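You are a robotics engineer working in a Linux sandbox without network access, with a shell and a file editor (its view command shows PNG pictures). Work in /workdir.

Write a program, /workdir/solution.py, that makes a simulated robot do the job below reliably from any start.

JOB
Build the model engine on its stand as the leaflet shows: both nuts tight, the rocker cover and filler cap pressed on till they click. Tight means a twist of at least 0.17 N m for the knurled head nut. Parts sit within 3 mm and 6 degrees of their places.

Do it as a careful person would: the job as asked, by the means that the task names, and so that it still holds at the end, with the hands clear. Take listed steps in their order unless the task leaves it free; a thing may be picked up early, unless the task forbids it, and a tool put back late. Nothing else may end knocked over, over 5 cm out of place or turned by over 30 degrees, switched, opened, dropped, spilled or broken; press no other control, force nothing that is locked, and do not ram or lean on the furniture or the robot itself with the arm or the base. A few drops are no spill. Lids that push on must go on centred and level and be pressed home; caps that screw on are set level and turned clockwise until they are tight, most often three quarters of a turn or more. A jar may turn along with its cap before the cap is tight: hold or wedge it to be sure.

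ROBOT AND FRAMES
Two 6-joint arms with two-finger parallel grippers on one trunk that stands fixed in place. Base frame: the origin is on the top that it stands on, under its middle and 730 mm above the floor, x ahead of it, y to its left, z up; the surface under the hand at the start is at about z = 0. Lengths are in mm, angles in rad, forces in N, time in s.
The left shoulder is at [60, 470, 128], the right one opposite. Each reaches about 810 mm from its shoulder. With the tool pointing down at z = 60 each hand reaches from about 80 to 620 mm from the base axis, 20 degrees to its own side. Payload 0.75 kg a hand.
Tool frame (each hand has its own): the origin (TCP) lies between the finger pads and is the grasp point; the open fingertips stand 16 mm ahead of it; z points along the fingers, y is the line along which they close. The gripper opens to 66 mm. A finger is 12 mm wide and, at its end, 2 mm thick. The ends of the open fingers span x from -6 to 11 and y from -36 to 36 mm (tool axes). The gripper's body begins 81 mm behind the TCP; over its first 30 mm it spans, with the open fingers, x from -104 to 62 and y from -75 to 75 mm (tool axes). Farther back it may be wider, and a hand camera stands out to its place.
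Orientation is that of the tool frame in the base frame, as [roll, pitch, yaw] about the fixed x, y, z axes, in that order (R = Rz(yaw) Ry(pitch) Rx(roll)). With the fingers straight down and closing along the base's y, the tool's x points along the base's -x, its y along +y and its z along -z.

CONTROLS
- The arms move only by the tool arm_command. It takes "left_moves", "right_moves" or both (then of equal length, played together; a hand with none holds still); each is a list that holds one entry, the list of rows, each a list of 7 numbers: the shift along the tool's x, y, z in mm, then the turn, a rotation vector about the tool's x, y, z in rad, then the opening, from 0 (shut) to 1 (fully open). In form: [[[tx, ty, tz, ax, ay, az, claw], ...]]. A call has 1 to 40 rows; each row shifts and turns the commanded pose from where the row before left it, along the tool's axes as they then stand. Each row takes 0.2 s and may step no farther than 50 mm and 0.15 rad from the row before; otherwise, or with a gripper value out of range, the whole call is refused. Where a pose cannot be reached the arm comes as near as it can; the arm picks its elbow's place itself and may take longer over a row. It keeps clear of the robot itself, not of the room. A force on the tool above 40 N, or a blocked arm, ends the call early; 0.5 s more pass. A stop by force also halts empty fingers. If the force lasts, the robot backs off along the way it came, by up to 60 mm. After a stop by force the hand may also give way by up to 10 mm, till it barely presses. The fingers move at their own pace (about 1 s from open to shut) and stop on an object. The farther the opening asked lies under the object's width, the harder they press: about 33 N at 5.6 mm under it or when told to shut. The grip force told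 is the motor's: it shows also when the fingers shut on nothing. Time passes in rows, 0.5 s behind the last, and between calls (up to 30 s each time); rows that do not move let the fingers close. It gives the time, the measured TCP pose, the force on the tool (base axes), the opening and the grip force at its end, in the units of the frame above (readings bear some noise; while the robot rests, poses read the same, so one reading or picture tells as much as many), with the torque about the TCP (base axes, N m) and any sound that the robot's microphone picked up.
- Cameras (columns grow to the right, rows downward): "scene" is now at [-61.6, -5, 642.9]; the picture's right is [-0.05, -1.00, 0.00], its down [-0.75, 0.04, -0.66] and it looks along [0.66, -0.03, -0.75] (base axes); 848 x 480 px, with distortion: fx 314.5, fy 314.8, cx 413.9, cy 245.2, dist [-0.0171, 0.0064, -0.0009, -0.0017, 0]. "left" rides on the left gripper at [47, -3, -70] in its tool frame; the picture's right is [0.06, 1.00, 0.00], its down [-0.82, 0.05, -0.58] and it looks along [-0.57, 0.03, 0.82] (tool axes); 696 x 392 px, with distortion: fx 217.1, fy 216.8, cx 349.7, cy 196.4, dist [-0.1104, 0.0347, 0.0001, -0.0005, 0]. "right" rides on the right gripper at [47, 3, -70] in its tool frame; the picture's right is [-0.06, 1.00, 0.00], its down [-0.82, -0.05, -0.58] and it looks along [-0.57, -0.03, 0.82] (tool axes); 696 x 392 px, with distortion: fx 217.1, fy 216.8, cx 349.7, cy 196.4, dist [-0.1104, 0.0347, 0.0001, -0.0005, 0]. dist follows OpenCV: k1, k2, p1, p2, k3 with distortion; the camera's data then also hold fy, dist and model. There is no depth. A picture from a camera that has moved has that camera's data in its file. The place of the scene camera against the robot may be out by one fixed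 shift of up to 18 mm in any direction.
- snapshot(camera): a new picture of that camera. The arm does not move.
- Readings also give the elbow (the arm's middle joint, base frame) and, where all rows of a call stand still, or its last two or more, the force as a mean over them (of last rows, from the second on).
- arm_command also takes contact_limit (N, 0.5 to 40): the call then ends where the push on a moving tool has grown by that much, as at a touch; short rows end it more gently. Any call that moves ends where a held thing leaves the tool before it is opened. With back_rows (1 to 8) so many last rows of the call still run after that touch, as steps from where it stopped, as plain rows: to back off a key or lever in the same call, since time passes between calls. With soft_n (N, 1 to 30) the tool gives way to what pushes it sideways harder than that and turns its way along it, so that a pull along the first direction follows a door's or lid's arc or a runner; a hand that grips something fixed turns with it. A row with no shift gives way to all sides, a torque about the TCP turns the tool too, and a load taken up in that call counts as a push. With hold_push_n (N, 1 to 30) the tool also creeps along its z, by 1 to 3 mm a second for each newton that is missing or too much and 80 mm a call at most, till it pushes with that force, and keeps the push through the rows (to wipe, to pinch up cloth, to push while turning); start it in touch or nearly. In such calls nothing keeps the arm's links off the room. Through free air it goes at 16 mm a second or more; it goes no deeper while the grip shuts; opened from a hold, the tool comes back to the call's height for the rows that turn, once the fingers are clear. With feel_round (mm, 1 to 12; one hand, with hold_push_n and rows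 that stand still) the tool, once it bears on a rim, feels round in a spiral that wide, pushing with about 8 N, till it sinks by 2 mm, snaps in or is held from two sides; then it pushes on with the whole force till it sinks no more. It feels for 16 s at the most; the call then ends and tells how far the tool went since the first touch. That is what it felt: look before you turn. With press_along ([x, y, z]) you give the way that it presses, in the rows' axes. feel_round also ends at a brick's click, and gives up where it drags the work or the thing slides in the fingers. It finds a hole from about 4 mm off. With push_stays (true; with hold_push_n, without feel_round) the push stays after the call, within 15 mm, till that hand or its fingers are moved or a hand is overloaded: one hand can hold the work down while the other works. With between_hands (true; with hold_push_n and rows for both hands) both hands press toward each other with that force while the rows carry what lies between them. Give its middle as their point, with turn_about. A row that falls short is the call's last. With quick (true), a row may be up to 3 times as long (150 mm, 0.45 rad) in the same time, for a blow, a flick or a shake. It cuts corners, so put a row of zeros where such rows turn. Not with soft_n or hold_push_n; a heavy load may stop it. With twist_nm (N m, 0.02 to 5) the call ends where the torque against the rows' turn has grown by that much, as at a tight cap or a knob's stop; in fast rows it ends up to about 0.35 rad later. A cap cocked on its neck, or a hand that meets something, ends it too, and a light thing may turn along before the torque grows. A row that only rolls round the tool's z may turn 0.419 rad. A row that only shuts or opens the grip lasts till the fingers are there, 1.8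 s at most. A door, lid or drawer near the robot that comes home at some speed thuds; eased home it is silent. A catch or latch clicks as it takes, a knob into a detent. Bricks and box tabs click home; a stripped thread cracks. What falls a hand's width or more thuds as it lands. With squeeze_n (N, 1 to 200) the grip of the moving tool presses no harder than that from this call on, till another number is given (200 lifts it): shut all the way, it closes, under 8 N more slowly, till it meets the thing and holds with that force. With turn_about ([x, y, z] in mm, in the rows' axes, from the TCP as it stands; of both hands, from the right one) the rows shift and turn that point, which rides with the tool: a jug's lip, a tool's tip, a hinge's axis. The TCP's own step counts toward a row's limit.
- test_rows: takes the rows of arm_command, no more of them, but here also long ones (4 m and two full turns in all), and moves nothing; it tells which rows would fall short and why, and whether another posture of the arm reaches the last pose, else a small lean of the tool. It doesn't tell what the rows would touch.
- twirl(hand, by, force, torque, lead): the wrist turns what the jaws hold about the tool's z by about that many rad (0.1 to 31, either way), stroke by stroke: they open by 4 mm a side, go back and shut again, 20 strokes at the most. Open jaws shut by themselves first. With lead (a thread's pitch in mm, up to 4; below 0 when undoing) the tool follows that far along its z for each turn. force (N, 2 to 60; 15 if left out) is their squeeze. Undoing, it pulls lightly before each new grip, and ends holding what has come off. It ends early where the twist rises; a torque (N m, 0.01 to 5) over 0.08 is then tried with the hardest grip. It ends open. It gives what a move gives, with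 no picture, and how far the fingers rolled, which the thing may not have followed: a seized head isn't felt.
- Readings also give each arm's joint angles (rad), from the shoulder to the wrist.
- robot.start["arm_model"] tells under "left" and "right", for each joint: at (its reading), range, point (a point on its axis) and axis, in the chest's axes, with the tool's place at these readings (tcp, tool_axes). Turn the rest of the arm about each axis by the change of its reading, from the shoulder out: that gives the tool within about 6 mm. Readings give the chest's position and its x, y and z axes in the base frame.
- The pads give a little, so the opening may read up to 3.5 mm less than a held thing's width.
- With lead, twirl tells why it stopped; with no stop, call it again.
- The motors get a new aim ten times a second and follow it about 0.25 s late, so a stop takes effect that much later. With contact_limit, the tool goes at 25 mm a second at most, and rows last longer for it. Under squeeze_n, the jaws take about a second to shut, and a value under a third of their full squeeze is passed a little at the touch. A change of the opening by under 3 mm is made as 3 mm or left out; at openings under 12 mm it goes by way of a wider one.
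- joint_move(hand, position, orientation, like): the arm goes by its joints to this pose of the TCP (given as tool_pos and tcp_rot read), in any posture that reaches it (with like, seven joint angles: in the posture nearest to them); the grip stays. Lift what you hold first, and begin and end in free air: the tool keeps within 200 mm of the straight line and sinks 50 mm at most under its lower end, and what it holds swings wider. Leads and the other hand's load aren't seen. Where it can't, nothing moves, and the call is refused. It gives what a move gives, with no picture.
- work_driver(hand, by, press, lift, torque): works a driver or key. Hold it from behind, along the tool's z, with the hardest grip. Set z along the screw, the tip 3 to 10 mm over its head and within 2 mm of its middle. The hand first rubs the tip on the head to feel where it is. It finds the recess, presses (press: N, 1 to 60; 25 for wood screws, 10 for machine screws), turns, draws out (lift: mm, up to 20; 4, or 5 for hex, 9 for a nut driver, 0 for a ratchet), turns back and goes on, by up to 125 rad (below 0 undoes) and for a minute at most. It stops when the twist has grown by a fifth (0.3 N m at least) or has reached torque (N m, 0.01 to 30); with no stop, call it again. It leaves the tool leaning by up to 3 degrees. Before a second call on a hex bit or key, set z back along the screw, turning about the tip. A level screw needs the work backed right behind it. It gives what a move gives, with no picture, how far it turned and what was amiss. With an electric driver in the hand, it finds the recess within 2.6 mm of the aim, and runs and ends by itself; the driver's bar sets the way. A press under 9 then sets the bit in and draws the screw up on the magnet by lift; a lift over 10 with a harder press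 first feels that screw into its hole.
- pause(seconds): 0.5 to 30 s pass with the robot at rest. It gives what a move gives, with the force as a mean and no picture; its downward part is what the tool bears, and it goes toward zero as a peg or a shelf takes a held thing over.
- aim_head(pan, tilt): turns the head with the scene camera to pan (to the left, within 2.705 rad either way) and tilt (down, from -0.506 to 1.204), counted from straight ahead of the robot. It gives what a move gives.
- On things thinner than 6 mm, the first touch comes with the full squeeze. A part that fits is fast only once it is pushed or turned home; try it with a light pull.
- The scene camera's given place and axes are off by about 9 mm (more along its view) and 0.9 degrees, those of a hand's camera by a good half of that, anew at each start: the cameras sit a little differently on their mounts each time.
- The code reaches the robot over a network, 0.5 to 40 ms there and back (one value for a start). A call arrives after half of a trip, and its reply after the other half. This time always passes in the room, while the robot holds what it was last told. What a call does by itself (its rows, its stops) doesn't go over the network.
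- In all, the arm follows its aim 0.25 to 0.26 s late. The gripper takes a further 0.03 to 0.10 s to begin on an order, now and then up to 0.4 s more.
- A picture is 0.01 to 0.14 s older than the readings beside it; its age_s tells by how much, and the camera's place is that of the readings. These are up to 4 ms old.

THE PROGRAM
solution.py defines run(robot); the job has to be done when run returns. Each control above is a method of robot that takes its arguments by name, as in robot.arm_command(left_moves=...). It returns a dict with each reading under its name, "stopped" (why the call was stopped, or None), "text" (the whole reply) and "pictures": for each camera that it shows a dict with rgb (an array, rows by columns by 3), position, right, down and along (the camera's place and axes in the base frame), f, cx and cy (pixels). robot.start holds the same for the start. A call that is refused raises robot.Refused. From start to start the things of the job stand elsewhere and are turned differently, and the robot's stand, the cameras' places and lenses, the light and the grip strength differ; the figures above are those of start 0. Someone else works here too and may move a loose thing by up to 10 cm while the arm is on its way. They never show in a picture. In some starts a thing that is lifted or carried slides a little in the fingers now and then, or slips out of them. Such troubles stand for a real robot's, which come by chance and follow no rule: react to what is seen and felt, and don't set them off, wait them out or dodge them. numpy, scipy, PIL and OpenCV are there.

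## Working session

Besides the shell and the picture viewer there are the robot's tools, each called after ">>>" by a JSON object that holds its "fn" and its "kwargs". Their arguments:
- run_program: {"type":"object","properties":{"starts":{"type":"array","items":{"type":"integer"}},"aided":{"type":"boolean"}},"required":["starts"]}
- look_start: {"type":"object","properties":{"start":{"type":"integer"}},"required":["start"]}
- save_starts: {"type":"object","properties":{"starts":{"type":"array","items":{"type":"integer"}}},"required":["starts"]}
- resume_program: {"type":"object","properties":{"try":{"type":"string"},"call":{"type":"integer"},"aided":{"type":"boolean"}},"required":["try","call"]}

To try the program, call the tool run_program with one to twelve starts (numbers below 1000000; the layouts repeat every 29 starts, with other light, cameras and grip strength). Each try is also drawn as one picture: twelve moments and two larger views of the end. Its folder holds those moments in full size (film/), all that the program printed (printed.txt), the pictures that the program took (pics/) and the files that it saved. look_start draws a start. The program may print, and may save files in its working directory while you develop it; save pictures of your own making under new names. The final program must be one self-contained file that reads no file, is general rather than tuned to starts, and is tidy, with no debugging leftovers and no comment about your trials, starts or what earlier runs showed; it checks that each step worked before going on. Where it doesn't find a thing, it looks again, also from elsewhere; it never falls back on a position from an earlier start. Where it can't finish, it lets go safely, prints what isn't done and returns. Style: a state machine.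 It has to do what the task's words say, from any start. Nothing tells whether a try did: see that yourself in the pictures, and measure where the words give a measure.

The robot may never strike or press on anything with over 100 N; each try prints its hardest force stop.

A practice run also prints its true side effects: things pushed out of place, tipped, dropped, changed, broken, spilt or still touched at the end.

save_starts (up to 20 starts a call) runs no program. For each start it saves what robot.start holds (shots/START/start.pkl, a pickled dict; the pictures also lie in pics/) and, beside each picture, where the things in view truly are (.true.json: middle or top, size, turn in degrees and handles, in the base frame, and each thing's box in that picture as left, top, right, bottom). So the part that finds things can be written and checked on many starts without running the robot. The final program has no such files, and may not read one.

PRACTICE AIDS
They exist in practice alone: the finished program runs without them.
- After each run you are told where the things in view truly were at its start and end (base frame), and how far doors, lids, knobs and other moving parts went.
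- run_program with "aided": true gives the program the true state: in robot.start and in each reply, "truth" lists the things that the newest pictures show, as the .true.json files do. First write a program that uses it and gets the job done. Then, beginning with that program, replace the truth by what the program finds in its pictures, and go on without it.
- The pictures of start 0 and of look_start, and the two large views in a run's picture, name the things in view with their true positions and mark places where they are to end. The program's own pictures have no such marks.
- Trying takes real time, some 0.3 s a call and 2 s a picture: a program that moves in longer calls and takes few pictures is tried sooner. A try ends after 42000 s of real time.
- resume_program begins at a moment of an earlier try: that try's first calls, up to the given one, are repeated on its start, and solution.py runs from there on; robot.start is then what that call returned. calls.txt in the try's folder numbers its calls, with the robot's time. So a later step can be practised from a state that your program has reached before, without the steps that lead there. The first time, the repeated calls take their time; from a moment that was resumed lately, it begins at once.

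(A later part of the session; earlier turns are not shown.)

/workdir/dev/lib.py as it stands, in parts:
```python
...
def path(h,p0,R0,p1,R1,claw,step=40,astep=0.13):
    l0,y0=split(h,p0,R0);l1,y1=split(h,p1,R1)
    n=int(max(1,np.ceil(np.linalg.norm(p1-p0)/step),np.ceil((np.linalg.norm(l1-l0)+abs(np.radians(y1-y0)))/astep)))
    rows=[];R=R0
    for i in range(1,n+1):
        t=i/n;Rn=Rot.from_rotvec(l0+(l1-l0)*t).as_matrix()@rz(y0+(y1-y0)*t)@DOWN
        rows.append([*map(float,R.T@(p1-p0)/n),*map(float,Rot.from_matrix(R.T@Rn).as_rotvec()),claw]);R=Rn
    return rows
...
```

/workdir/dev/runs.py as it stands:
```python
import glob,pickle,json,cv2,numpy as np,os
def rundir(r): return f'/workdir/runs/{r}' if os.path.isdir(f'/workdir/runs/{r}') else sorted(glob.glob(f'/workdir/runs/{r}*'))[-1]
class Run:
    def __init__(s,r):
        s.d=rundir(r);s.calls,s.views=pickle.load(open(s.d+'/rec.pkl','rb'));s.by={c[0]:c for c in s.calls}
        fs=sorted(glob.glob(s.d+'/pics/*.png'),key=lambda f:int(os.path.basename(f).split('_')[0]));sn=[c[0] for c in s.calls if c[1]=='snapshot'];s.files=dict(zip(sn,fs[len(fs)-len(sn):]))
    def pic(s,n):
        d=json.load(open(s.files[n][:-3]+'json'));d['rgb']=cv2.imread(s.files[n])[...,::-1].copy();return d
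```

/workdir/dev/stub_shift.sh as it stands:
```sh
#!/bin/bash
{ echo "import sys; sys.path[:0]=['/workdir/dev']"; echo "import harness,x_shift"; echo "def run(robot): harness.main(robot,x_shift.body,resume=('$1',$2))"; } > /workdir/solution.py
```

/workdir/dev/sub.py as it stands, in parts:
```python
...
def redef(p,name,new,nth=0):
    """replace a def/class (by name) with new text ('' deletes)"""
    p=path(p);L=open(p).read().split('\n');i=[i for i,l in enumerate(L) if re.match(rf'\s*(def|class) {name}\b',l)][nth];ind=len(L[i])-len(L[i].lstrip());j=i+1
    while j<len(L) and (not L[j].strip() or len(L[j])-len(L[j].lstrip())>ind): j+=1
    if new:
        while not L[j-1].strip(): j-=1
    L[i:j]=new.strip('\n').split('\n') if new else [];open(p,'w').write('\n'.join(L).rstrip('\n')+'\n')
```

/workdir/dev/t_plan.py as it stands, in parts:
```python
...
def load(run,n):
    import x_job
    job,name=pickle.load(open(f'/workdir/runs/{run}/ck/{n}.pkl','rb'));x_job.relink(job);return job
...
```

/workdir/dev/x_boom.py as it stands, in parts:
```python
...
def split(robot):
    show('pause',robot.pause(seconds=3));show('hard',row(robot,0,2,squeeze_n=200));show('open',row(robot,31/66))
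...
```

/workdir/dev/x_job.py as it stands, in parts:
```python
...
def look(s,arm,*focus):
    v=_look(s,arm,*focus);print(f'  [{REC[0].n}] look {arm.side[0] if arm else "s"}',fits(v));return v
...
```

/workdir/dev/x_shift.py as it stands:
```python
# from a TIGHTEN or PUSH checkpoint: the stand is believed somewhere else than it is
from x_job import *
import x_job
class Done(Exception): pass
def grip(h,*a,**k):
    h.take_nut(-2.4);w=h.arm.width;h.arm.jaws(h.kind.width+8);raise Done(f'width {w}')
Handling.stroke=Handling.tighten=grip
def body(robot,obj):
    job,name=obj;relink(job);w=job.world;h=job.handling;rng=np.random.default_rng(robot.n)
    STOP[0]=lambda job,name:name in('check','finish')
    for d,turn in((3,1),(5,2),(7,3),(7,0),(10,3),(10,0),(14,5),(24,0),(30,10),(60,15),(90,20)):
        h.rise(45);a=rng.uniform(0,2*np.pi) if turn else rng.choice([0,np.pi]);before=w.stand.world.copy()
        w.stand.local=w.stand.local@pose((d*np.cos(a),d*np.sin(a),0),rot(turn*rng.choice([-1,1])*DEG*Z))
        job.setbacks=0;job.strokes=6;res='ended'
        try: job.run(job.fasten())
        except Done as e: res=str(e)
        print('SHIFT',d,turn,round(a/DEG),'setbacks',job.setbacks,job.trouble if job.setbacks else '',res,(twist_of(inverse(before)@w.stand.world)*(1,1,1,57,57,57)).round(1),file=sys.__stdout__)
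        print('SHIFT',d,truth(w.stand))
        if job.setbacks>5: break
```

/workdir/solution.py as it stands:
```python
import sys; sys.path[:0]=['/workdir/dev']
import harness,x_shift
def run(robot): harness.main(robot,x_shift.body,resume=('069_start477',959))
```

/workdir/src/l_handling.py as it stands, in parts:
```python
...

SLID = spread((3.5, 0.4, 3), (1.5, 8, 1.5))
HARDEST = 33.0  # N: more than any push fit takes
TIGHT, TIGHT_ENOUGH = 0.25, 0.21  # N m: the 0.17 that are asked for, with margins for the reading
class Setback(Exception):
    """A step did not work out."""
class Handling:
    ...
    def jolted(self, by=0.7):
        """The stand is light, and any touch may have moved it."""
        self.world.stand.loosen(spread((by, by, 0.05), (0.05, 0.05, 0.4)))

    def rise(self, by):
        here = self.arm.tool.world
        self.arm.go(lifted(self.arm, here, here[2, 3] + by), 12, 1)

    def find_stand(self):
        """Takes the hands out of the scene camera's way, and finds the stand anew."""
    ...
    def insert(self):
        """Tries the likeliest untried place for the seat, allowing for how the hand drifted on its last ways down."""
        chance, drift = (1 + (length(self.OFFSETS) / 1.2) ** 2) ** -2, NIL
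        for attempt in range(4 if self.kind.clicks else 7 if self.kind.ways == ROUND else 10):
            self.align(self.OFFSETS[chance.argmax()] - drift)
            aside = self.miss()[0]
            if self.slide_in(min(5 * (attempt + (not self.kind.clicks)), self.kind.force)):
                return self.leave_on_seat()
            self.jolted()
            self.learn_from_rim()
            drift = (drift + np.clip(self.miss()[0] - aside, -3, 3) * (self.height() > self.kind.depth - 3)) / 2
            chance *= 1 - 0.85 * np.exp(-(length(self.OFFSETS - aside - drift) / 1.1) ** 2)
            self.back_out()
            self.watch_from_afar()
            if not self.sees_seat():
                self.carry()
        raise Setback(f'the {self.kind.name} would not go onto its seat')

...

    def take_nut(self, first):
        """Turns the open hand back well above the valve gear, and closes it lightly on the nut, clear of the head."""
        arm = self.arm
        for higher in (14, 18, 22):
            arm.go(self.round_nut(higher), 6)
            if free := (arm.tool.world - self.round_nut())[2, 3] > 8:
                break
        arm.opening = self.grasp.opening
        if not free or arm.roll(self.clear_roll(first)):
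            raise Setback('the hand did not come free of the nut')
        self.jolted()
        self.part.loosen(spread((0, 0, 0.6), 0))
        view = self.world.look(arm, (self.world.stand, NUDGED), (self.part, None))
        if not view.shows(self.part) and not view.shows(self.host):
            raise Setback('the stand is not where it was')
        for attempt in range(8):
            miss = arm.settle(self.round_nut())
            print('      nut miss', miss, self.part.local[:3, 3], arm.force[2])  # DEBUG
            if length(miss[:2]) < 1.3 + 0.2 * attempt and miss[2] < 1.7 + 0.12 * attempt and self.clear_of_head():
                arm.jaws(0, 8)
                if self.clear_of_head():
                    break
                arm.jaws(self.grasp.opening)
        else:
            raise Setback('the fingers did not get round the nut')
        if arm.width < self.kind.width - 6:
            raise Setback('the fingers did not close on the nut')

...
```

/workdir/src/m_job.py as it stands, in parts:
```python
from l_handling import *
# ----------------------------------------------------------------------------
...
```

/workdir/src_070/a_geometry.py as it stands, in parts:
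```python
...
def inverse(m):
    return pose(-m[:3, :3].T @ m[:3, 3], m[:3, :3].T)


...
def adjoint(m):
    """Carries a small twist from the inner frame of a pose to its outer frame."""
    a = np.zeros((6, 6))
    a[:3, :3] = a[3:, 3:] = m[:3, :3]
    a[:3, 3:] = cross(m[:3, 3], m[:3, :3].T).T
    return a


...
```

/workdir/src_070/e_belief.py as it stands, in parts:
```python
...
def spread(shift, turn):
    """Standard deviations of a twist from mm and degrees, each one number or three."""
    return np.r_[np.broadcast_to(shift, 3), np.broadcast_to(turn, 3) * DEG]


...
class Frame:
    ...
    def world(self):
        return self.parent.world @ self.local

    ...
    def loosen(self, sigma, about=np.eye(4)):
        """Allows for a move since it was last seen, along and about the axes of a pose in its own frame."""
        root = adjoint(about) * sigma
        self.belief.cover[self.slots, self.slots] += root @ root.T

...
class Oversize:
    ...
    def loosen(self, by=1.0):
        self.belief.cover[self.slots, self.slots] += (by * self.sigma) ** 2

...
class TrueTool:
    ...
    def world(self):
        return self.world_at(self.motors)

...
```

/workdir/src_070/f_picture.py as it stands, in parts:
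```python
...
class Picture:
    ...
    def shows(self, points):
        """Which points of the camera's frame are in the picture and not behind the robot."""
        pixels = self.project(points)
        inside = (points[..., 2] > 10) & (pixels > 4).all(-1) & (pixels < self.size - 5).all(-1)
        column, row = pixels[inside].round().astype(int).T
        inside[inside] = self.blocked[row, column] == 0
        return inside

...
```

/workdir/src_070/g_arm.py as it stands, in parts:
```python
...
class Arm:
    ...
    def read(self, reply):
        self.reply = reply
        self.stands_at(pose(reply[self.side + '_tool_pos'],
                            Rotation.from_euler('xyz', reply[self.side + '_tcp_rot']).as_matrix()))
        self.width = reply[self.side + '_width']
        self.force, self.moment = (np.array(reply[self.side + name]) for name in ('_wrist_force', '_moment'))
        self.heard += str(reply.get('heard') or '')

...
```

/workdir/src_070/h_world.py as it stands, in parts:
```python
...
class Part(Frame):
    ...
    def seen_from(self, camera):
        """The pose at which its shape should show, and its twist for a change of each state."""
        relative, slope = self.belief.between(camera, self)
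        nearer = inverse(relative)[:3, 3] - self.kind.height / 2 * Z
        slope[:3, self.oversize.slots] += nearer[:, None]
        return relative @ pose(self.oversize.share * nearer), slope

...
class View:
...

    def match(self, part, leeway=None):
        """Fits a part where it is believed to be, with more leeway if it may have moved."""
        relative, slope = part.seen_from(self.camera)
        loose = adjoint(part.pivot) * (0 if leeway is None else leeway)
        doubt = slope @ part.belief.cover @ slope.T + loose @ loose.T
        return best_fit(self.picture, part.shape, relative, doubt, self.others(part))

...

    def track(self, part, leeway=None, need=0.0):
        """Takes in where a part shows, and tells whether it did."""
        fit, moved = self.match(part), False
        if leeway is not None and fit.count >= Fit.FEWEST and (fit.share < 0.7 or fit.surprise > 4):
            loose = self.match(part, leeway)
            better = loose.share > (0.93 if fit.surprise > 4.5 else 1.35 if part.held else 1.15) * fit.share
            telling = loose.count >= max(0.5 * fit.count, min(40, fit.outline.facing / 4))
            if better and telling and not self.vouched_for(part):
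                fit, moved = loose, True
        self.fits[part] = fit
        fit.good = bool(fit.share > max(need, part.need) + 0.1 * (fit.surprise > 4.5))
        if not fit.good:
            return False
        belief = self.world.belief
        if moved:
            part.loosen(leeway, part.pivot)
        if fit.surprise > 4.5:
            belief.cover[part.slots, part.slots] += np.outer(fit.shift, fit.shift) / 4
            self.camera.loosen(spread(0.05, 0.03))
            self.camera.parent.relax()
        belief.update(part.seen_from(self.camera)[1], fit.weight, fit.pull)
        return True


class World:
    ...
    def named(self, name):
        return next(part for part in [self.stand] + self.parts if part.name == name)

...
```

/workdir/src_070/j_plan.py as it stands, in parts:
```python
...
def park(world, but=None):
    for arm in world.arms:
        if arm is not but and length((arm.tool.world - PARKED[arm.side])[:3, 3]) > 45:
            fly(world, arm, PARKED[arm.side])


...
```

```bash
cd /workdir && cp sol_070.py solution.py; grep -v '^==' runs/072_start477/log.txt | cut -c1-190 | head -90
```

```text
  [965] look r nut:55,0.83,2.2 head:165,0.68,2.9
      nut miss [-0.6 -0.9 -0.5] [ 56.3  -0.2 109.7] 2.0
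SHIFT 3 me [204.6 -30.9  37.7] z7.6 y-167.7 T1.1 | true [203.0, -30.0, 68.0] [4.0, 131.0] y-169.0 T1
  [974] look r nut:55,0.82,5.1 head:168,0.66,4.7
      nut miss [-1.3  0.3 -1.5] [ 60.9  -2.  109.2] 2.7
      nut miss [ 0.  -0.6  0.6] [ 60.9  -2.  109.2] 2.1
SHIFT 5 me [209.  -30.2  37.8] z7.7 y-165.9 T1.1 | true [202.0, -30.0, 68.0] [4.0, 131.0] y-169.0 T1
  [984] look r stand:15,0.33,1.0! nut:55,0.89,3.0 head:164,0.70,4.6
      nut miss [-0.6 -2.2 -0.4] [ 61.2  -2.1 109.3] 1.5
      nut miss [-0.8 -0.8  0.5] [ 61.2  -2.1 109.3] 1.8
SHIFT 7 me [207.8 -24.3  37.8] z7.6 y-162.6 T1.1 | true [202.0, -31.0, 68.0] [4.0, 132.0] y-168.0 T1
  [994] look r nut:51,0.79,4.3 head:174,0.68,2.3
      nut miss [-1.8 -0.8 -0.2] [ 61.5  -2.2 109.2] 1.7
      nut miss [-0.4 -0.6  0.1] [ 61.5  -2.2 109.2] 2.1
SHIFT 7 me [212.4 -23.4  37.9] z7.7 y-162.3 T1.2 | true [202.0, -31.0, 68.0] [4.0, 132.0] y-168.0 T1
  [1004] look r nut:41,0.87,4.1 head:168,0.66,6.4
      nut miss [0.1 1.2 0.3] [ 61.6  -2.2 109.4] 1.4
SHIFT 10 me [212.6 -31.9  37.9] z7.7 y-165.8 T1.2 | true [202.0, -31.0, 68.0] [4.0, 132.0] y-167.0 T1
  [1013] look r nut:55,0.32,3.4! head:164,0.36,1.2!
Setback: the stand is not where it was
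  [1018] look s board:293,0.99,0.5 stand:145,0.85,0.5 diator:83,0.82,1.4 block:31,0.64,1.7 head:272,0.60,3.4  cover:120,0.84,0.3
  [1023] look r nut:54,0.82,5.6 head:164,0.40,3.3!
      nut miss [-1.7  0.8 -1.3] [ 53.3  -2.1 110.1] 1.0
      nut miss [-0.9  0.1 -0.5] [ 53.3  -2.1 110.1] 1.7
SHIFT 10 me [201.9 -33.3  37.8] z7.7 y-166.7 T1.4 | true [202.0, -32.0, 68.0] [4.0, 132.0] y-167.0 T1
  [1033] look r nut:41,0.88,5.9 head:164,0.15,2.4!
      nut miss [-1.6  0.6 -1.6] [ 59.7  -7.6 110.4] 2.8
      nut miss [-1.   0.9  0.1] [ 59.7  -7.6 110.4] 2.9
SHIFT 14 me [211.8 -43.9  38. ] z7.8 y-171.7 T1.4 | true [202.0, -32.0, 68.0] [4.0, 132.0] y-167.0 T1
  [1043] look r nut:54,0.14,2.9! head:168,0.15,2.9!
Setback: the stand is not where it was
  [1048] look s board:294,0.98,0.4 stand:187,0.71,3.4 diator:82,0.83,0.6 block:31,0.67,1.7 head:274,0.56,2.4  cover:120,0.86,0.2
  [1053] look r nut:53,0.81,4.9 head:161,0.58,5.3!
      nut miss [-0.3  1.  -0.9] [ 53.2  -2.7 110. ] 2.0
SHIFT 24 me [201.2 -35.5  38. ] z7.8 y-165.0 T1.4 | true [201.0, -34.0, 68.0] [4.0, 132.0] y-165.0 T2
  [1062] look r stand:14,0.00,0.0! nut:55,0.01,0.6! head:168,0.12,2.9!
Setback: the stand is not where it was
  [1067] look s board:292,0.97,0.3 stand:231,0.58,1.7 diator:83,0.85,1.2 block:27,0.74,1.6 head:269,0.50,2.3!  cover:120,0.85,0.2
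  [1072] look r nut:52,0.80,1.6 head:170,0.37,2.1!
      nut miss [-2.   0.1 -2.3] [ 52.6  -2.1 109.8] 0.9
      nut miss [-1.5  0.4 -0.5] [ 52.6  -2.1 109.8] 2.2
      nut miss [-0.3  0.4  0.1] [ 52.6  -2.1 109.8] 0.9
SHIFT 30 me [201.  -35.4  37.8] z7.6 y-165.4 T1.6 | true [201.0, -34.0, 68.0] [4.0, 132.0] y-165.0 T2
  [1083] look r nut:45,0.09,1.9! head:176,0.09,2.0!
Setback: the stand is not where it was
  [1088] look s board:294,0.96,0.2 stand:209,0.44,3.4 diator:85,0.88,2.2 block:28,0.66,1.5 head:272,0.43,2.8!  cover:120,0.85,0.2
  [1093] look r nut:53,0.87,2.0 head:168,0.36,2.5!
      nut miss [-1.8  1.1 -1.6] [ 53.5  -2.4 110. ] 1.9
      nut miss [-0.4 -0.2 -0.3] [ 53.5  -2.4 110. ] 1.7
SHIFT 60 me [200.8 -35.   36.6] z6.6 y-166.2 T0.4 | true [201.0, -34.0, 68.0] [4.0, 132.0] y-165.0 T2
  [1103] look r nut:54,0.07,0.9! head:188,0.08,1.3!
Setback: the stand is not where it was
  [1108] look s board:294,0.95,0.2 stand:257,0.28,3.8! diator:81,0.16,0.6! block:83,0.09,2.6! head:278,0.14,2.1!  cover:120,0.86,0.2
Setback: the stand was not found
  [1113] look s board:294,0.95,0.2 stand:246,0.32,4.4! diator:136,0.32,6.5! block:67,0.10,1.8! head:279,0.14,1.7!  cover:120,0.85,0.2
Setback: the stand was not found
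  [1117] look s board:294,0.95,0.2 stand:241,0.44,4.2 diator:86,0.87,1.9 head:274,0.31,2.1!  cover:120,0.85,0.2
  [1122] look r nut:53,0.84,2.5 head:168,0.34,2.5!
      nut miss [-3.4  0.6 -1.7] [ 53.6  -2.2 110.2] 2.0
      nut miss [-1.1  0.8 -3.5] [ 53.6  -2.2 110.2] 2.3
SHIFT 90 me [200.9 -36.2  36.1] z6.1 y-166.3 T1.6 | true [201.0, -34.0, 68.0] [4.0, 132.0] y-165.0 T2
END 1126 1152.1 368 10
```

```bash
cd /workdir && grep -n "host" src/c_kit.py | cut -c1-150; cat > dev/t_surprise.py <<'E'
import glob,re,collections
n=0;runs=0;C=collections.Counter()
for f in sorted(glob.glob('/workdir/runs/0[5-6]*_start*/log.txt')):
    t=open(f).read()
    if 'TIGHTEN' not in t: continue
    runs+=1
    for l in t.split('\n'):
        if l.startswith('=='): w=l.split();state=w[4];step=w[5] if len(w)>5 else ''
        elif ' look ' in l and step in('nut','rocker','filler','exhaust','air'):
            d={m[0].strip():(int(m[1]),float(m[2]),float(m[3]),m[4]=='') for m in re.findall(r'([a-z ]+):(\d+),([\d.]+),([\d.]+)(!?)',l.split(' look ')[1][2:])}
            n+=1
            for k in('head','block','diator'):
                if k in d and d[k][3] and d[k][2]>4.5: C[state,step,k]+=1;print(f.split('/')[-2],state,step,l.split()[0],l.split()[2],k,d[k][:3],'stand',d.get('stand'))
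print(runs,n,C)
E
python3 dev/t_surprise.py > /tmp/o.txt; wc -l /tmp/o.txt; tail -45 /tmp/o.txt
```

```text
371:    host: str = ''          # what it goes onto
419:    return dict(host='stand', seats=tuple((x, 0, height) for x in xs), depth=STUD_TOP - height)
19 /tmp/o.txt
050_start202 INSERT air [847] r head (40, 0.76, 4.7) stand (25, 0.81, 1.0, True)
050_start206 INSERT nut [495] r head (147, 0.79, 4.9) stand (37, 0.78, 0.4, True)
050_start263 SCREW nut [798] r head (135, 0.73, 4.8) stand (36, 0.79, 0.8, True)
050_start263 TIGHTEN nut [870] r head (153, 0.76, 6.4) stand (46, 0.76, 4.0, True)
051_start303 SCREW nut [776] r diator (56, 0.84, 4.6) stand (92, 0.72, 0.8, True)
051_start303 INSERT exhaust [1210] r diator (30, 0.81, 5.5) stand (25, 0.86, 1.4, True)
051_start303 INSERT exhaust [1212] r head (132, 0.55, 5.2) stand (30, 0.8, 3.1, True)
051_start303 INSERT exhaust [1212] r diator (29, 0.92, 5.0) stand (30, 0.8, 3.1, True)
051_start303 INSERT exhaust [1220] r diator (32, 0.84, 6.5) stand (23, 0.91, 1.0, True)
051_start303 CHECK exhaust [1223] r diator (49, 0.83, 4.9) stand (34, 0.75, 2.4, True)
058_start444 INSERT nut [673] l block (30, 0.91, 5.3) stand (135, 0.56, 0.2, True)
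058_start445 SCREW nut [692] r diator (56, 0.9, 5.0) stand (66, 0.68, 0.4, True)
064_start450 SEARCH nut [855] l diator (71, 0.7, 5.6) stand (145, 0.26, 2.0, False)
065_start464 INSERT nut [710] r diator (56, 0.85, 4.6) stand (99, 0.78, 0.3, True)
065_start464 SCREW nut [724] r diator (29, 0.82, 5.4) stand (18, 0.89, 0.5, True)
069_start477 INSERT exhaust [1208] r diator (26, 0.72, 5.2) stand (28, 0.72, 1.2, True)
069_start477 CHECK exhaust [1211] r diator (35, 0.9, 6.9) stand (35, 0.8, 3.1, True)
069_start484 PICK filler [858] r diator (18, 0.85, 4.6) stand (31, 0.75, 1.3, True)
70 6987 Counter({('INSERT', 'exhaust', 'diator'): 4, ('SCREW', 'nut', 'diator'): 3, ('CHECK', 'exhaust', 'diator'): 2, ('INSERT', 'air', 'head'): 1, ('INSERT', 'nut', 'head'): 1, ('SCREW', 'nut', 'head'): 1, ('TIGHTEN', 'nut', 'head'): 1, ('INSERT', 'exhaust', 'head'): 1, ('INSERT', 'nut', 'block'): 1, ('SEARCH', 'nut', 'diator'): 1, ('INSERT', 'nut', 'diator'): 1, ('PICK', 'filler', 'diator'): 1})
```

```bash
cd /workdir && sed -n 415,449p src/c_kit.py && cat > /tmp/e.py <<'E'
import sys;sys.path.insert(0,'/workdir/dev');from sub import *
sub('h_world','''    def match(self, part, leeway=None):
        """Fits a part where it is believed to be, with more leeway if it may have moved."""
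        relative, slope = part.seen_from(self.camera)
        loose = adjoint(part.pivot) * (0 if leeway is None else leeway)
''','''    def match(self, part, leeway=0, pivot=np.eye(4)):
        """Fits a part where it is believed to be, with more leeway if it may have moved."""
        relative, slope = part.seen_from(self.camera)
        loose = adjoint(pivot) * leeway
''')
sub('h_world','''    def track(self, part, leeway=None, need=0.0):
        """Takes in where a part shows, and tells whether it did."""
        fit, moved = self.match(part), False
''','''    def track(self, part, leeway=None, need=0.0, carrier=None):
        """Takes in where a part shows, and tells whether it did. The leeway is its own, or that of a carrier."""
        fit, moved, mover = self.match(part), False, carrier or part
''')
sub('h_world','loose = self.match(part, leeway)','loose = self.match(part, leeway, inverse(part.world) @ mover.world @ mover.pivot)')
sub('h_world','''            part.loosen(leeway, part.pivot)''','''            mover.loosen(leeway, mover.pivot)''')
sub('l_handling','''        self.jolted()
        self.part.loosen(spread((0, 0, 0.6), 0))
        view = self.world.look(arm, (self.world.stand, NUDGED), (self.part, None))
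        if not view.shows(self.part) and not view.shows(self.host):
            raise Setback('the stand is not where it was')
''','''        self.watch_nut()
''')
sub('l_handling','''    def take_nut(self, first):
''','''    def watch_nut(self):
        """A stroke may swing the stand round. That is told by the nut and the head too, as they hide most of it."""
        stand, marks = self.world.stand, (self.part, self.world.named('head'))
        self.jolted()
        self.part.loosen(spread((0, 0, 0.6), 0))
        view = self.world.look(self.arm, (stand, NUDGED), *[(mark, SWUNG, 0.5, stand) for mark in marks])
        if not any(map(view.shows, marks)):
            raise Setback('the stand is not where it was')

    def take_nut(self, first):
''')
sub('l_handling','''SLID = spread((3.5, 0.4, 3), (1.5, 8, 1.5))
''','''SLID, SWUNG = spread((3.5, 0.4, 3), (1.5, 8, 1.5)), spread((5, 5, 0.2), (0.2, 0.2, 3))
''')
E
python3 /tmp/e.py; grep -n "\.match(" src/*.py dev/*.py | cut -c1-140; dev/stub_shift.sh 069_start477 959
```

```text
        return max((world @ turn for turn in self.alike), key=lambda m: m[:3, 0] @ model[:3, 0])


def on_studs(height, xs=(0,)):
    return dict(host='stand', seats=tuple((x, 0, height) for x in xs), depth=STUD_TOP - height)


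def crosswise(axis, widths, *places):
    """Holds from all four sides of a part's long axis."""
    return tuple((pose(place, rot(i * 90 * DEG * axis)), widths[i % 2]) for place in places for i in range(4))


ROUND = 24
KINDS = [  # in the order of the leaflet
    Kind('radiator', radiator_shape(), 90, 2, 56, 79, 74, 'stand', ((-97, 0, BASE_TOP),), 10.3, force=10,
         holds=crosswise(Z, (56, 14), (0, 0, 79), (0, 0, 7)), lying=lying_radiator_shape()),
    Kind('oil filter', filter_shape(), 34, ROUND, 20, 25, 20, 'stand', ((-52, -42, BASE_TOP),), 10.6, force=20),
    Kind('block', block_shape(), 42, 2, 52, 31, 21, **on_studs(DECK_TOP), holds=crosswise(X, (52, 42), (0, 0, 21))),
    Kind('piston', piston_shape(), 24, ROUND, 20, 16, 11, 'block', tuple((x, 0, 17) for x in BORES), 25, rest=15,
         force=20, lying=lying_piston_shape(), sunk=crown_shape()),
    Kind('gasket', gasket_shape(), 1.5, 2, 52, 0.7, -RISERS, **on_studs(BLOCK_TOP), rest=12, squeeze=12),
    Kind('head', head_shape(), 27, 1, 52, 11, 2, **on_studs(GASKET_TOP), squeeze=22, along=-43,
         holds=crosswise(X, (52, 20), (-43, 0, 10), (48, 0, 10))),
    Kind('nut', nut_shape(), 14, ROUND, 23, 9, 3, **on_studs(HEAD_TOP, STUDS), rest=6.3),
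    Kind('rocker cover', cover_shape(), 17, 2, 34, 9, 3, 'head', ((0, 0, 20),), 7, force=20, clicks=True,
         holds=crosswise(X, (34, 17), (20, 0, 8.5))),
    Kind('filler cap', cap_shape(), 14, ROUND, 17, 7, 3, 'rocker cover', ((0, 0, 17),), 6, force=20, clicks=True),
    Kind('exhaust stack', stack_shape(), 60, ROUND, 18, 33, 25, 'head', ((28, -38.5, 15.5),), 11.5,
         force=20, lying=lying_stack_shape()),
    Kind('air cleaner', cleaner_shape(), 18, ROUND, 41, 8, 3, 'head', ((0, 44, 28),), 10, force=20),
]
STAND = Kind('stand', stand_shape(), 60, 1, 52, 42, 36)
BOARD = Kind('board', board_shape(), BOARD_TOP, 2)
LEAFLET = Kind('leaflet', leaflet_shape(), 256, 1)
PALM, FIXTURES, ROBOT = palm_shape(), fixtures_shape(), robot_shape()
src/h_world.py:84:        fits = (self.match(other) for other in self.world.present() if other.parent is part and other.kind.spans_studs)
src/h_world.py:92:        fit, moved, mover = self.match(part), False, carrier or part
src/h_world.py:94:            loose = self.match(part, leeway, inverse(part.world) @ mover.world @ mover.pivot)
src/i_finding.py:41:        return view.match(leaflet).share
dev/build.py:5:    L=[l for l in open(f).read().split('\n') if not re.match(r'from [a-z]_\w+ import \*',l) and (debug or not l.endswith('# D
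dev/bumps.py:7:    R=Run(os.path.basename(d));st=[(int(m[1]),m[2],m[3]) for l in open(d+'/log.txt') if (m:=re.match(r'== \[(\d+)\] \S+ \S+ (
dev/falls.py:11:        kind=re.match(r'DROP (.*) row',l)[1];st=[(int(m[1]),m[2]) for m in (re.match(r'== \[(\d+)\] t=\d+ real=\d+ (\w+) '+k
dev/falls.py:14:        end=next((int(m[1])+6 for m in (re.match(r'== \[(\d+)\] t=\d+ real=\d+ PICK',x) for x in L[i:]) if m),99999)
dev/slides.py:14:        if m:=re.match(r'   move (.*) (left|right) cost',l): name,cam=m[1],m[2];free,last=name in K,None;carries+=1
dev/slides.py:17:        elif free and (m:=re.match(r'  \[(\d+)\] look [lr]',l)) and int(m[1]) in V:
dev/stats.py:6:        m=re.match(r'  ADOPT (.*?) ([\d.]+) (\w+) me \[(.*?)\].* T([\d.]+) \| true \[(.*?)\].* T(\d+)',l)
dev/sub.py:7:    p=path(p);L=open(p).read().split('\n');i=[i for i,l in enumerate(L) if re.match(rf'\s*(def|class) {name}\b',l)][nth];ind=le
```

>>> {"fn": "resume_program", "kwargs": {"try": "069_start477", "call": 959, "aided": true}}

```text
start 477: the program ran to its end; ended at 1124 s after 155 calls; force stops 0; side effects: none; picture: runs/073_start477/film.png
truly, at the start (base frame, mm): engine display stand middle [207.0, -33.0, 68.0], turned -168.0 degrees; model engine block middle [472.0, 165.0, 30.0], turned -91.0 degrees; model piston middle [222.0, 209.0, 21.0], turned 7.0 degrees; model piston middle [378.0, 1.0, 21.0], turned 76.0 degrees; model piston middle [238.0, 84.0, 21.0], turned 61.0 degrees; model piston middle [216.0, 271.0, 21.0], turned 18.0 degrees; model head gasket middle [387.0, 167.0, 19.0], turned -91.0 degrees; model cylinder head middle [446.0, -251.0, 28.0], turned -91.0 degrees; model air cleaner middle [499.0, -370.0, 18.0], turned -10.0 degrees; model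 exhaust stack middle [298.0, -344.0, 39.0], turned -35.0 degrees; model radiator core middle [450.0, 284.0, 54.0], turned -91.0 degrees; model oil filter middle [370.0, 70.0, 26.0], turned 15.0 degrees; knurled head nut middle [426.0, -406.0, 16.0], turned 161.0 degrees; knurled head nut middle [258.0, -389.0, 16.0], turned -164.0 degrees; model rocker cover middle [346.0, -224.0, 21.0], turned -91.0 degrees; model filler cap middle [292.0, -170.0, 16.0], turned 129.0 degrees
truly, at the end (base frame, mm): engine display stand middle [201.0, -31.0, 68.0], turned -170.0 degrees; model engine block middle [193.0, -31.0, 72.0], turned 10.0 degrees; model head gasket middle [193.0, -32.0, 94.0], turned 10.0 degrees; model cylinder head middle [193.0, -35.0, 114.0], turned -170.0 degrees; model air cleaner middle [499.0, -370.0, 18.0], turned -10.0 degrees; model exhaust stack middle [298.0, -344.0, 39.0], turned -35.0 degrees; model radiator core middle [288.0, -15.0, 70.0], turned 10.0 degrees; model oil filter middle [238.0, 18.0, 41.0], turned 10.0 degrees; knurled head nut middle [136.0, -41.0, 121.0], turned -130.0 degrees; knurled head nut middle [247.0, -22.0, 123.0], turned -132.0 degrees; model rocker cover middle [346.0, -224.0, 21.0], turned -91.0 degrees; model filler cap middle [292.0, -171.0, 16.0], turned 129.0 degrees; silicone tub middle [647.0, 443.0, 50.0], turned -76.0 degrees; engine project board middle [353.0, -44.0, 12.0], turned -91.0 degrees; yellow resin bottle middle [677.0, -477.0, 63.0], turned -98.0 degrees; teal resin bottle middle [647.0, -572.0, 63.0], turned -118.0 degrees
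SHIFT 3 1 221 setbacks 0  width 21.0 [-0.3 -1.4  0.   0.   0.   0.3]
SHIFT 5 2 173 setbacks 0  width 21.2 [ 1.2  0.6  0.1  0.1  0.  -0.2]
SHIFT 7 3 263 setbacks 0  width 21.0 [-0.2 -1.5  0.1  0.1  0.  -0.3]
SHIFT 7 0 180 setbacks 0  width 21.2 [ 0.7  1.2  0.1 -0.   0.1 -0.6]
SHIFT 10 3 80 setbacks 0  width 21.1 [ 0.2  0.4  0.1 -0.1  0.   0.1]
SHIFT 10 0 0 setbacks 0  width 21.6 [ 0.6 -1.  -0.1 -0.1  0.1 -0.1]
SHIFT 14 5 121 setbacks 0  width 21.1 [-0.7  0.9  0.2 -0.   0.  -0.5]
SHIFT 24 0 0 setbacks 1 the stand is not where it was width 21.4 [ 1.2 -0.8  0.  -0.1 -0.3 -0.2]
SHIFT 30 10 66 setbacks 1 the stand is not where it was width 21.4 [ 1.3  0.  -0.1 -0.  -0.1 -0.5]
SHIFT 60 15 276 setbacks 1 the stand is not where it was width 21.4 [ 0.5 -1.  -0.3 -0.1 -0.1  0.1]
SHIFT 90 20 291 setbacks 6 the stand was not found ended [ 32.1 -84.1  -0.    0.    0.  -19.9]
```

```bash
cd /workdir && cp sol_070.py solution.py; cat > dev/t_jump.py <<'E'
# jumps of the true place of the stand between successive snapshots
import sys,glob,os;sys.path[:0]=['/workdir/dev','/workdir/src']
from runs import *
n=0
for d in sorted(glob.glob('/workdir/runs/0[4-6]*_start*')):
    if not os.path.exists(d+'/rec.pkl') or 'TIGHTEN' not in open(d+'/log.txt').read(): continue
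    calls,_=pickle.load(open(d+'/rec.pkl','rb'));last=None;n+=1
    st=[(int(l.split()[1][1:-1]),' '.join(l.split()[4:6])) for l in open(d+'/log.txt') if l.startswith('==')]
    for c in calls:
        t=[x for x in c[4] or [] if 'stand' in x['name']] if c[1]=='snapshot' else None
        if t:
            p=np.array(t[0]['centre'][:2])
            if last is not None and np.linalg.norm(p-last[1])>9: print(os.path.basename(d),last[0],c[0],round(np.linalg.norm(p-last[1])),[s for k,s in st if k<c[0]][-1:])
            last=c[0],p
print(n)
E
python3 dev/t_jump.py | grep -v DRAG | tail -30
```

```text
058_start445 823 833 10 ['TIGHTEN nut']
064_start450 814 816 10 ['PICK nut']
064_start450 816 824 136 ['SEARCH nut']
064_start450 828 837 25 ['SEARCH nut']
89
```

```bash
cd /workdir && cat > /tmp/e.py <<'E'
import sys;sys.path.insert(0,'/workdir/dev');from sub import *
redef('l_handling','find_stand','''    def find_stand(self):
        """Takes the hands out of the scene camera's way, and finds the stand anew, also by the topmost large part."""
        world, stand = self.world, self.world.stand
        self.rise(45)
        park(world)
        stand.loosen(2 * NUDGED)
        top = next((part for part in map(world.named, ('head', 'block')) if part.mounted), stand)
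        if not world.look(None, (world.board, None), (top, 1.3 * SHIFTED, 0.45, stand), (stand, SHIFTED)).shows(stand):
            raise Setback('the stand was not found')
''')
E
grep -q "topmost large part" src/l_handling.py || python3 /tmp/e.py; grep -n -B2 -A12 "def find_stand" src/l_handling.py; sed -i 's/for d,turn in(.*):$/for d,turn in((5,2),(10,3),(10,0),(14,5),(24,0),(30,10),(60,15),(80,10),(90,20)):/' dev/x_shift.py; dev/stub_shift.sh 069_start477 959
```

```text
33-        self.arm.go(lifted(self.arm, here, here[2, 3] + by), 12, 1)
34-
35:    def find_stand(self):
36-        """Takes the hands out of the scene camera's way, and finds the stand anew, also by the topmost large part."""
37-        world, stand = self.world, self.world.stand
38-        self.rise(45)
39-        park(world)
40-        stand.loosen(2 * NUDGED)
41-        top = next((part for part in map(world.named, ('head', 'block')) if part.mounted), stand)
42-        if not world.look(None, (world.board, None), (top, 1.3 * SHIFTED, 0.45, stand), (stand, SHIFTED)).shows(stand):
43-            raise Setback('the stand was not found')
44-
45-    def grip_pose(self):
46-        tool = self.kind.most_like(self.part.world, self.move.start) @ self.grasp.tool
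47-        tips = apply(tool, np.vstack([hand_points(self.grasp.width), hand_points(self.grasp.opening)]))
```

>>> {"fn": "resume_program", "kwargs": {"try": "069_start477", "call": 959, "aided": true}}

```text
start 477: the program ran to its end; ended at 1078 s after 126 calls; force stops 0; side effects: none; picture: runs/074_start477/film.png
truly, at the start (base frame, mm): engine display stand middle [207.0, -33.0, 68.0], turned -168.0 degrees; model engine block middle [472.0, 165.0, 30.0], turned -91.0 degrees; model piston middle [222.0, 209.0, 21.0], turned 7.0 degrees; model piston middle [378.0, 1.0, 21.0], turned 76.0 degrees; model piston middle [238.0, 84.0, 21.0], turned 61.0 degrees; model piston middle [216.0, 271.0, 21.0], turned 18.0 degrees; model head gasket middle [387.0, 167.0, 19.0], turned -91.0 degrees; model cylinder head middle [446.0, -251.0, 28.0], turned -91.0 degrees; model air cleaner middle [499.0, -370.0, 18.0], turned -10.0 degrees; model exhaust stack middle [298.0, -344.0, 39.0], turned -35.0 degrees; model radiator core middle [450.0, 284.0, 54.0], turned -91.0 degrees; model oil filter middle [370.0, 70.0, 26.0], turned 15.0 degrees; knurled head nut middle [426.0, -406.0, 16.0], turned 161.0 degrees; knurled head nut middle [258.0, -389.0, 16.0], turned -164.0 degrees; model rocker cover middle [346.0, -224.0, 21.0], turned -91.0 degrees; model filler cap middle [292.0, -170.0, 16.0], turned 129.0 degrees
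truly, at the end (base frame, mm): engine display stand middle [202.0, -30.0, 68.0], turned -169.0 degrees; model engine block middle [194.0, -31.0, 72.0], turned 11.0 degrees; model head gasket middle [194.0, -32.0, 94.0], turned 11.0 degrees; model cylinder head middle [194.0, -35.0, 114.0], turned -169.0 degrees; model air cleaner middle [499.0, -370.0, 18.0], turned -10.0 degrees; model exhaust stack middle [298.0, -344.0, 39.0], turned -35.0 degrees; model radiator core middle [289.0, -14.0, 70.0], turned 11.0 degrees; model oil filter middle [237.0, 18.0, 41.0], turned 11.0 degrees; knurled head nut middle [137.0, -43.0, 121.0], turned -129.0 degrees; knurled head nut middle [247.0, -21.0, 123.0], turned -130.0 degrees; model rocker cover middle [346.0, -224.0, 21.0], turned -91.0 degrees; model filler cap middle [292.0, -171.0, 16.0], turned 129.0 degrees; engine project board middle [353.0, -44.0, 12.0], turned -91.0 degrees; silicone tub middle [647.0, 443.0, 50.0], turned -76.0 degrees
SHIFT 5 2 221 setbacks 0  width 21.0 [-1.1 -2.1  0.   0.  -0.   0.7]
SHIFT 10 3 173 setbacks 0  width 21.0 [ 1.6  0.9  0.2  0.   0.  -0.2]
SHIFT 10 0 180 setbacks 0  width 20.9 [ 0.3  0.1  0.1  0.   0.1 -0.4]
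SHIFT 14 5 289 setbacks 0  width 21.4 [ 0.2 -0.6 -0.2 -0.1  0.1 -0.2]
SHIFT 24 0 0 setbacks 1 the stand is not where it was width 21.4 [ 0.9  0.1  0.2 -0.2 -0.2 -0.4]
SHIFT 30 10 96 setbacks 0  width 21.0 [-0.   0.4  0.1  0.   0.1 -0.1]
SHIFT 60 15 121 setbacks 1 the stand is not where it was width 21.4 [ 0.  -0.4 -0.  -0.  -0.1 -0. ]
SHIFT 80 10 202 setbacks 1 the stand is not where it was width 21.3 [ 0.1 -0.1  0.1 -0.1 -0.   0.1]
SHIFT 90 20 66 setbacks 1 the stand is not where it was width 21.4 [-0.1  0.1 -0.2  0.1 -0.  -0. ]
```

```bash
cd /workdir; dev/stub_shift.sh 069_start477 504
```

```text
(no output)
```

>>> {"fn": "resume_program", "kwargs": {"try": "069_start477", "call": 504, "aided": true}}

```text
start 477: the program ran to its end; ended at 535 s after 95 calls; force stops 0; side effects: piston is still touched; picture: runs/075_start477/film.png
truly, at the start (base frame, mm): engine display stand middle [207.0, -33.0, 68.0], turned -168.0 degrees; model engine block middle [472.0, 165.0, 30.0], turned -91.0 degrees; model piston middle [222.0, 209.0, 21.0], turned 7.0 degrees; model piston middle [378.0, 1.0, 21.0], turned 76.0 degrees; model piston middle [238.0, 84.0, 21.0], turned 61.0 degrees; model piston middle [216.0, 271.0, 21.0], turned 18.0 degrees; model head gasket middle [387.0, 167.0, 19.0], turned -91.0 degrees; model cylinder head middle [446.0, -251.0, 28.0], turned -91.0 degrees; model air cleaner middle [499.0, -370.0, 18.0], turned -10.0 degrees; model exhaust stack middle [298.0, -344.0, 39.0], turned -35.0 degrees; model radiator core middle [450.0, 284.0, 54.0], turned -91.0 degrees; model oil filter middle [370.0, 70.0, 26.0], turned 15.0 degrees; knurled head nut middle [426.0, -406.0, 16.0], turned 161.0 degrees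; knurled head nut middle [258.0, -389.0, 16.0], turned -164.0 degrees; model rocker cover middle [346.0, -224.0, 21.0], turned -91.0 degrees; model filler cap middle [292.0, -170.0, 16.0], turned 129.0 degrees
truly, at the end (base frame, mm): engine display stand middle [207.0, -33.0, 68.0], turned -168.0 degrees; model engine block middle [199.0, -35.0, 72.0], turned 12.0 degrees; model piston middle [211.0, -32.0, 74.0], turned -51.0 degrees; model piston middle [162.0, -43.0, 79.0], turned -90.0 degrees; model piston middle [187.0, -38.0, 73.0], turned 89.0 degrees; model piston middle [236.0, -27.0, 81.0], turned -88.0 degrees; model head gasket middle [387.0, 167.0, 19.0], turned -91.0 degrees; model cylinder head middle [447.0, -251.0, 28.0], turned -91.0 degrees; model air cleaner middle [499.0, -370.0, 18.0], turned -10.0 degrees; model exhaust stack middle [298.0, -344.0, 39.0], turned -35.0 degrees; model radiator core middle [293.0, -14.0, 70.0], turned 13.0 degrees; model oil filter middle [241.0, 16.0, 41.0], turned 13.0 degrees; knurled head nut middle [426.0, -406.0, 16.0], turned 161.0 degrees; knurled head nut middle [258.0, -389.0, 16.0], turned -164.0 degrees; model rocker cover middle [346.0, -224.0, 21.0], turned -91.0 degrees; model filler cap middle [292.0, -171.0, 16.0], turned 129.0 degrees
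SHIFT 5 2 5 setbacks 0  ended [ 3.8  0.5  0.  -0.  -0.  -1.6]
SHIFT 10 3 214 setbacks 0  ended [-4.4 -1.4  0.2  0.1  0.   1.3]
SHIFT 10 0 0 setbacks 0  ended [ 1.5  0.9 -0.1  0.  -0.1  0.3]
SHIFT 14 5 326 setbacks 0  ended [ 1.5 -1.1 -0.1 -0.1 -0.3  0.2]
SHIFT 24 0 180 setbacks 0  ended [-26.7   0.2  -0.    0.1   0.3  -0. ]
SHIFT 30 10 338 setbacks 0  ended [28.6 -0.3 -0.3 -0.2 -0.5 -0.1]
SHIFT 60 15 272 setbacks 1 the stand is not where it was ended [-2.9  1.8  0.3  0.4  0.4 -0.2]
SHIFT 80 10 276 setbacks 1 the stand is not where it was ended [-0.1  0.1 -0.1 -0.1  0.1  0.1]
SHIFT 90 20 238 setbacks 1 the stand is not where it was ended [-0.   0.   0.2  0.  -0.  -0. ]
```

```bash
cd /workdir && cp sol_070.py solution.py; grep -E 'look|SHIFT|Setback' runs/075_start477/log.txt | cut -c1-170; python3 - <<'E'
import glob,re,numpy as np
R=[]
for f in sorted(glob.glob('/workdir/runs/0[4-6]*_start*/log.txt')):
    state=None
    for l in open(f):
        if l.startswith('=='): state=l.split()[4]
        elif ' look ' in l and state=='PUSH':
            d={m[0].strip():float(m[2]) for m in re.findall(r'([a-z ]+):(\d+),([\d.]+),([\d.]+)(!?)',l.split(' look ')[1][2:])}
            R.append((d['stand'],d['block']))
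R=np.array(R);print(np.percentile(R.sum(1),[0,1,5,50]))
E
```

```text
  [508] look r stand:134,0.64,4.2 block:95,0.69,4.4
SHIFT 5 me [205.  -35.4  37.4] z7.3 y-168.9 T1.3 | true [207.0, -33.0, 68.0] [5.0, 131.0] y-167.0 T1
  [516] look r stand:138,0.59,3.2 block:105,0.71,2.5
SHIFT 10 me [209.  -32.9  37.7] z7.5 y-167.6 T1.3 | true [207.0, -33.0, 68.0] [5.0, 131.0] y-168.0 T1
  [524] look r stand:115,0.65,2.8 block:84,0.76,2.0
SHIFT 10 me [207.8 -34.1  37.6] z7.5 y-167.3 T1.2 | true [207.0, -33.0, 68.0] [5.0, 131.0] y-168.0 T1
  [531] look r stand:106,0.65,4.8 block:94,0.76,1.6
SHIFT 14 me [206.2 -33.3  37.5] z7.4 y-167.1 T0.9 | true [207.0, -33.0, 68.0] [5.0, 131.0] y-168.0 T1
  [538] look r stand:116,0.43,4.0 block:92,0.50,1.7
SHIFT 24 me [232.1 -27.5  37.9] z7.7 y-167.1 T1.2 | true [207.0, -33.0, 68.0] [5.0, 131.0] y-168.0 T1
  [545] look r stand:142,0.51,5.9 block:124,0.69,1.1
SHIFT 30 me [204.5 -33.6  37. ] z6.9 y-167.2 T0.6 | true [207.0, -33.0, 68.0] [5.0, 131.0] y-168.0 T1
  [552] look r stand:106,0.08,2.1! block:138,0.11,0.4! diator:37,0.00,0.2!
Setback: the stand is not where it was
  [557] look s board:290,0.95,0.3 block:283,0.54,2.0 stand:211,0.80,0.8 diator:82,0.89,0.5 gasket:224,0.92,0.1 head:302,0.80,0.1  cover:120,0.87,0.2
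  [560] look r stand:137,0.60,1.4 block:105,0.67,2.0
SHIFT 60 me [207.5 -34.6  37.4] z7.2 y-167.4 T1.1 | true [207.0, -33.0, 68.0] [5.0, 131.0] y-168.0 T1
  [568] look r stand:121,0.11,3.3! block:103,0.06,0.8!
Setback: the stand is not where it was
  [573] look s board:288,0.95,0.2 block:292,0.54,2.2 stand:220,0.79,0.8 diator:82,0.88,0.4 gasket:224,0.91,0.1 head:302,0.80,0.1  cover:120,0.87,0.2
  [576] look r stand:135,0.62,1.0 block:103,0.69,0.8
SHIFT 80 me [207.5 -34.7  37.2] z7.1 y-167.3 T1.1 | true [207.0, -33.0, 68.0] [5.0, 131.0] y-168.0 T1
  [586] look r stand:131,0.08,0.8! block:103,0.04,1.5!
Setback: the stand is not where it was
  [591] look s board:286,0.96,0.2 block:283,0.41,2.9! stand:269,0.61,3.5 diator:82,0.89,0.9 gasket:224,0.91,0.1 head:302,0.81,0.1  cover:120,0.87,0.2
  [594] look r stand:129,0.62,1.0 block:98,0.71,1.2
SHIFT 90 me [207.6 -34.7  37.4] z7.3 y-167.3 T1.1 | true [207.0, -33.0, 68.0] [5.0, 131.0] y-168.0 T1
[1.04  1.104 1.2   1.36 ]
```

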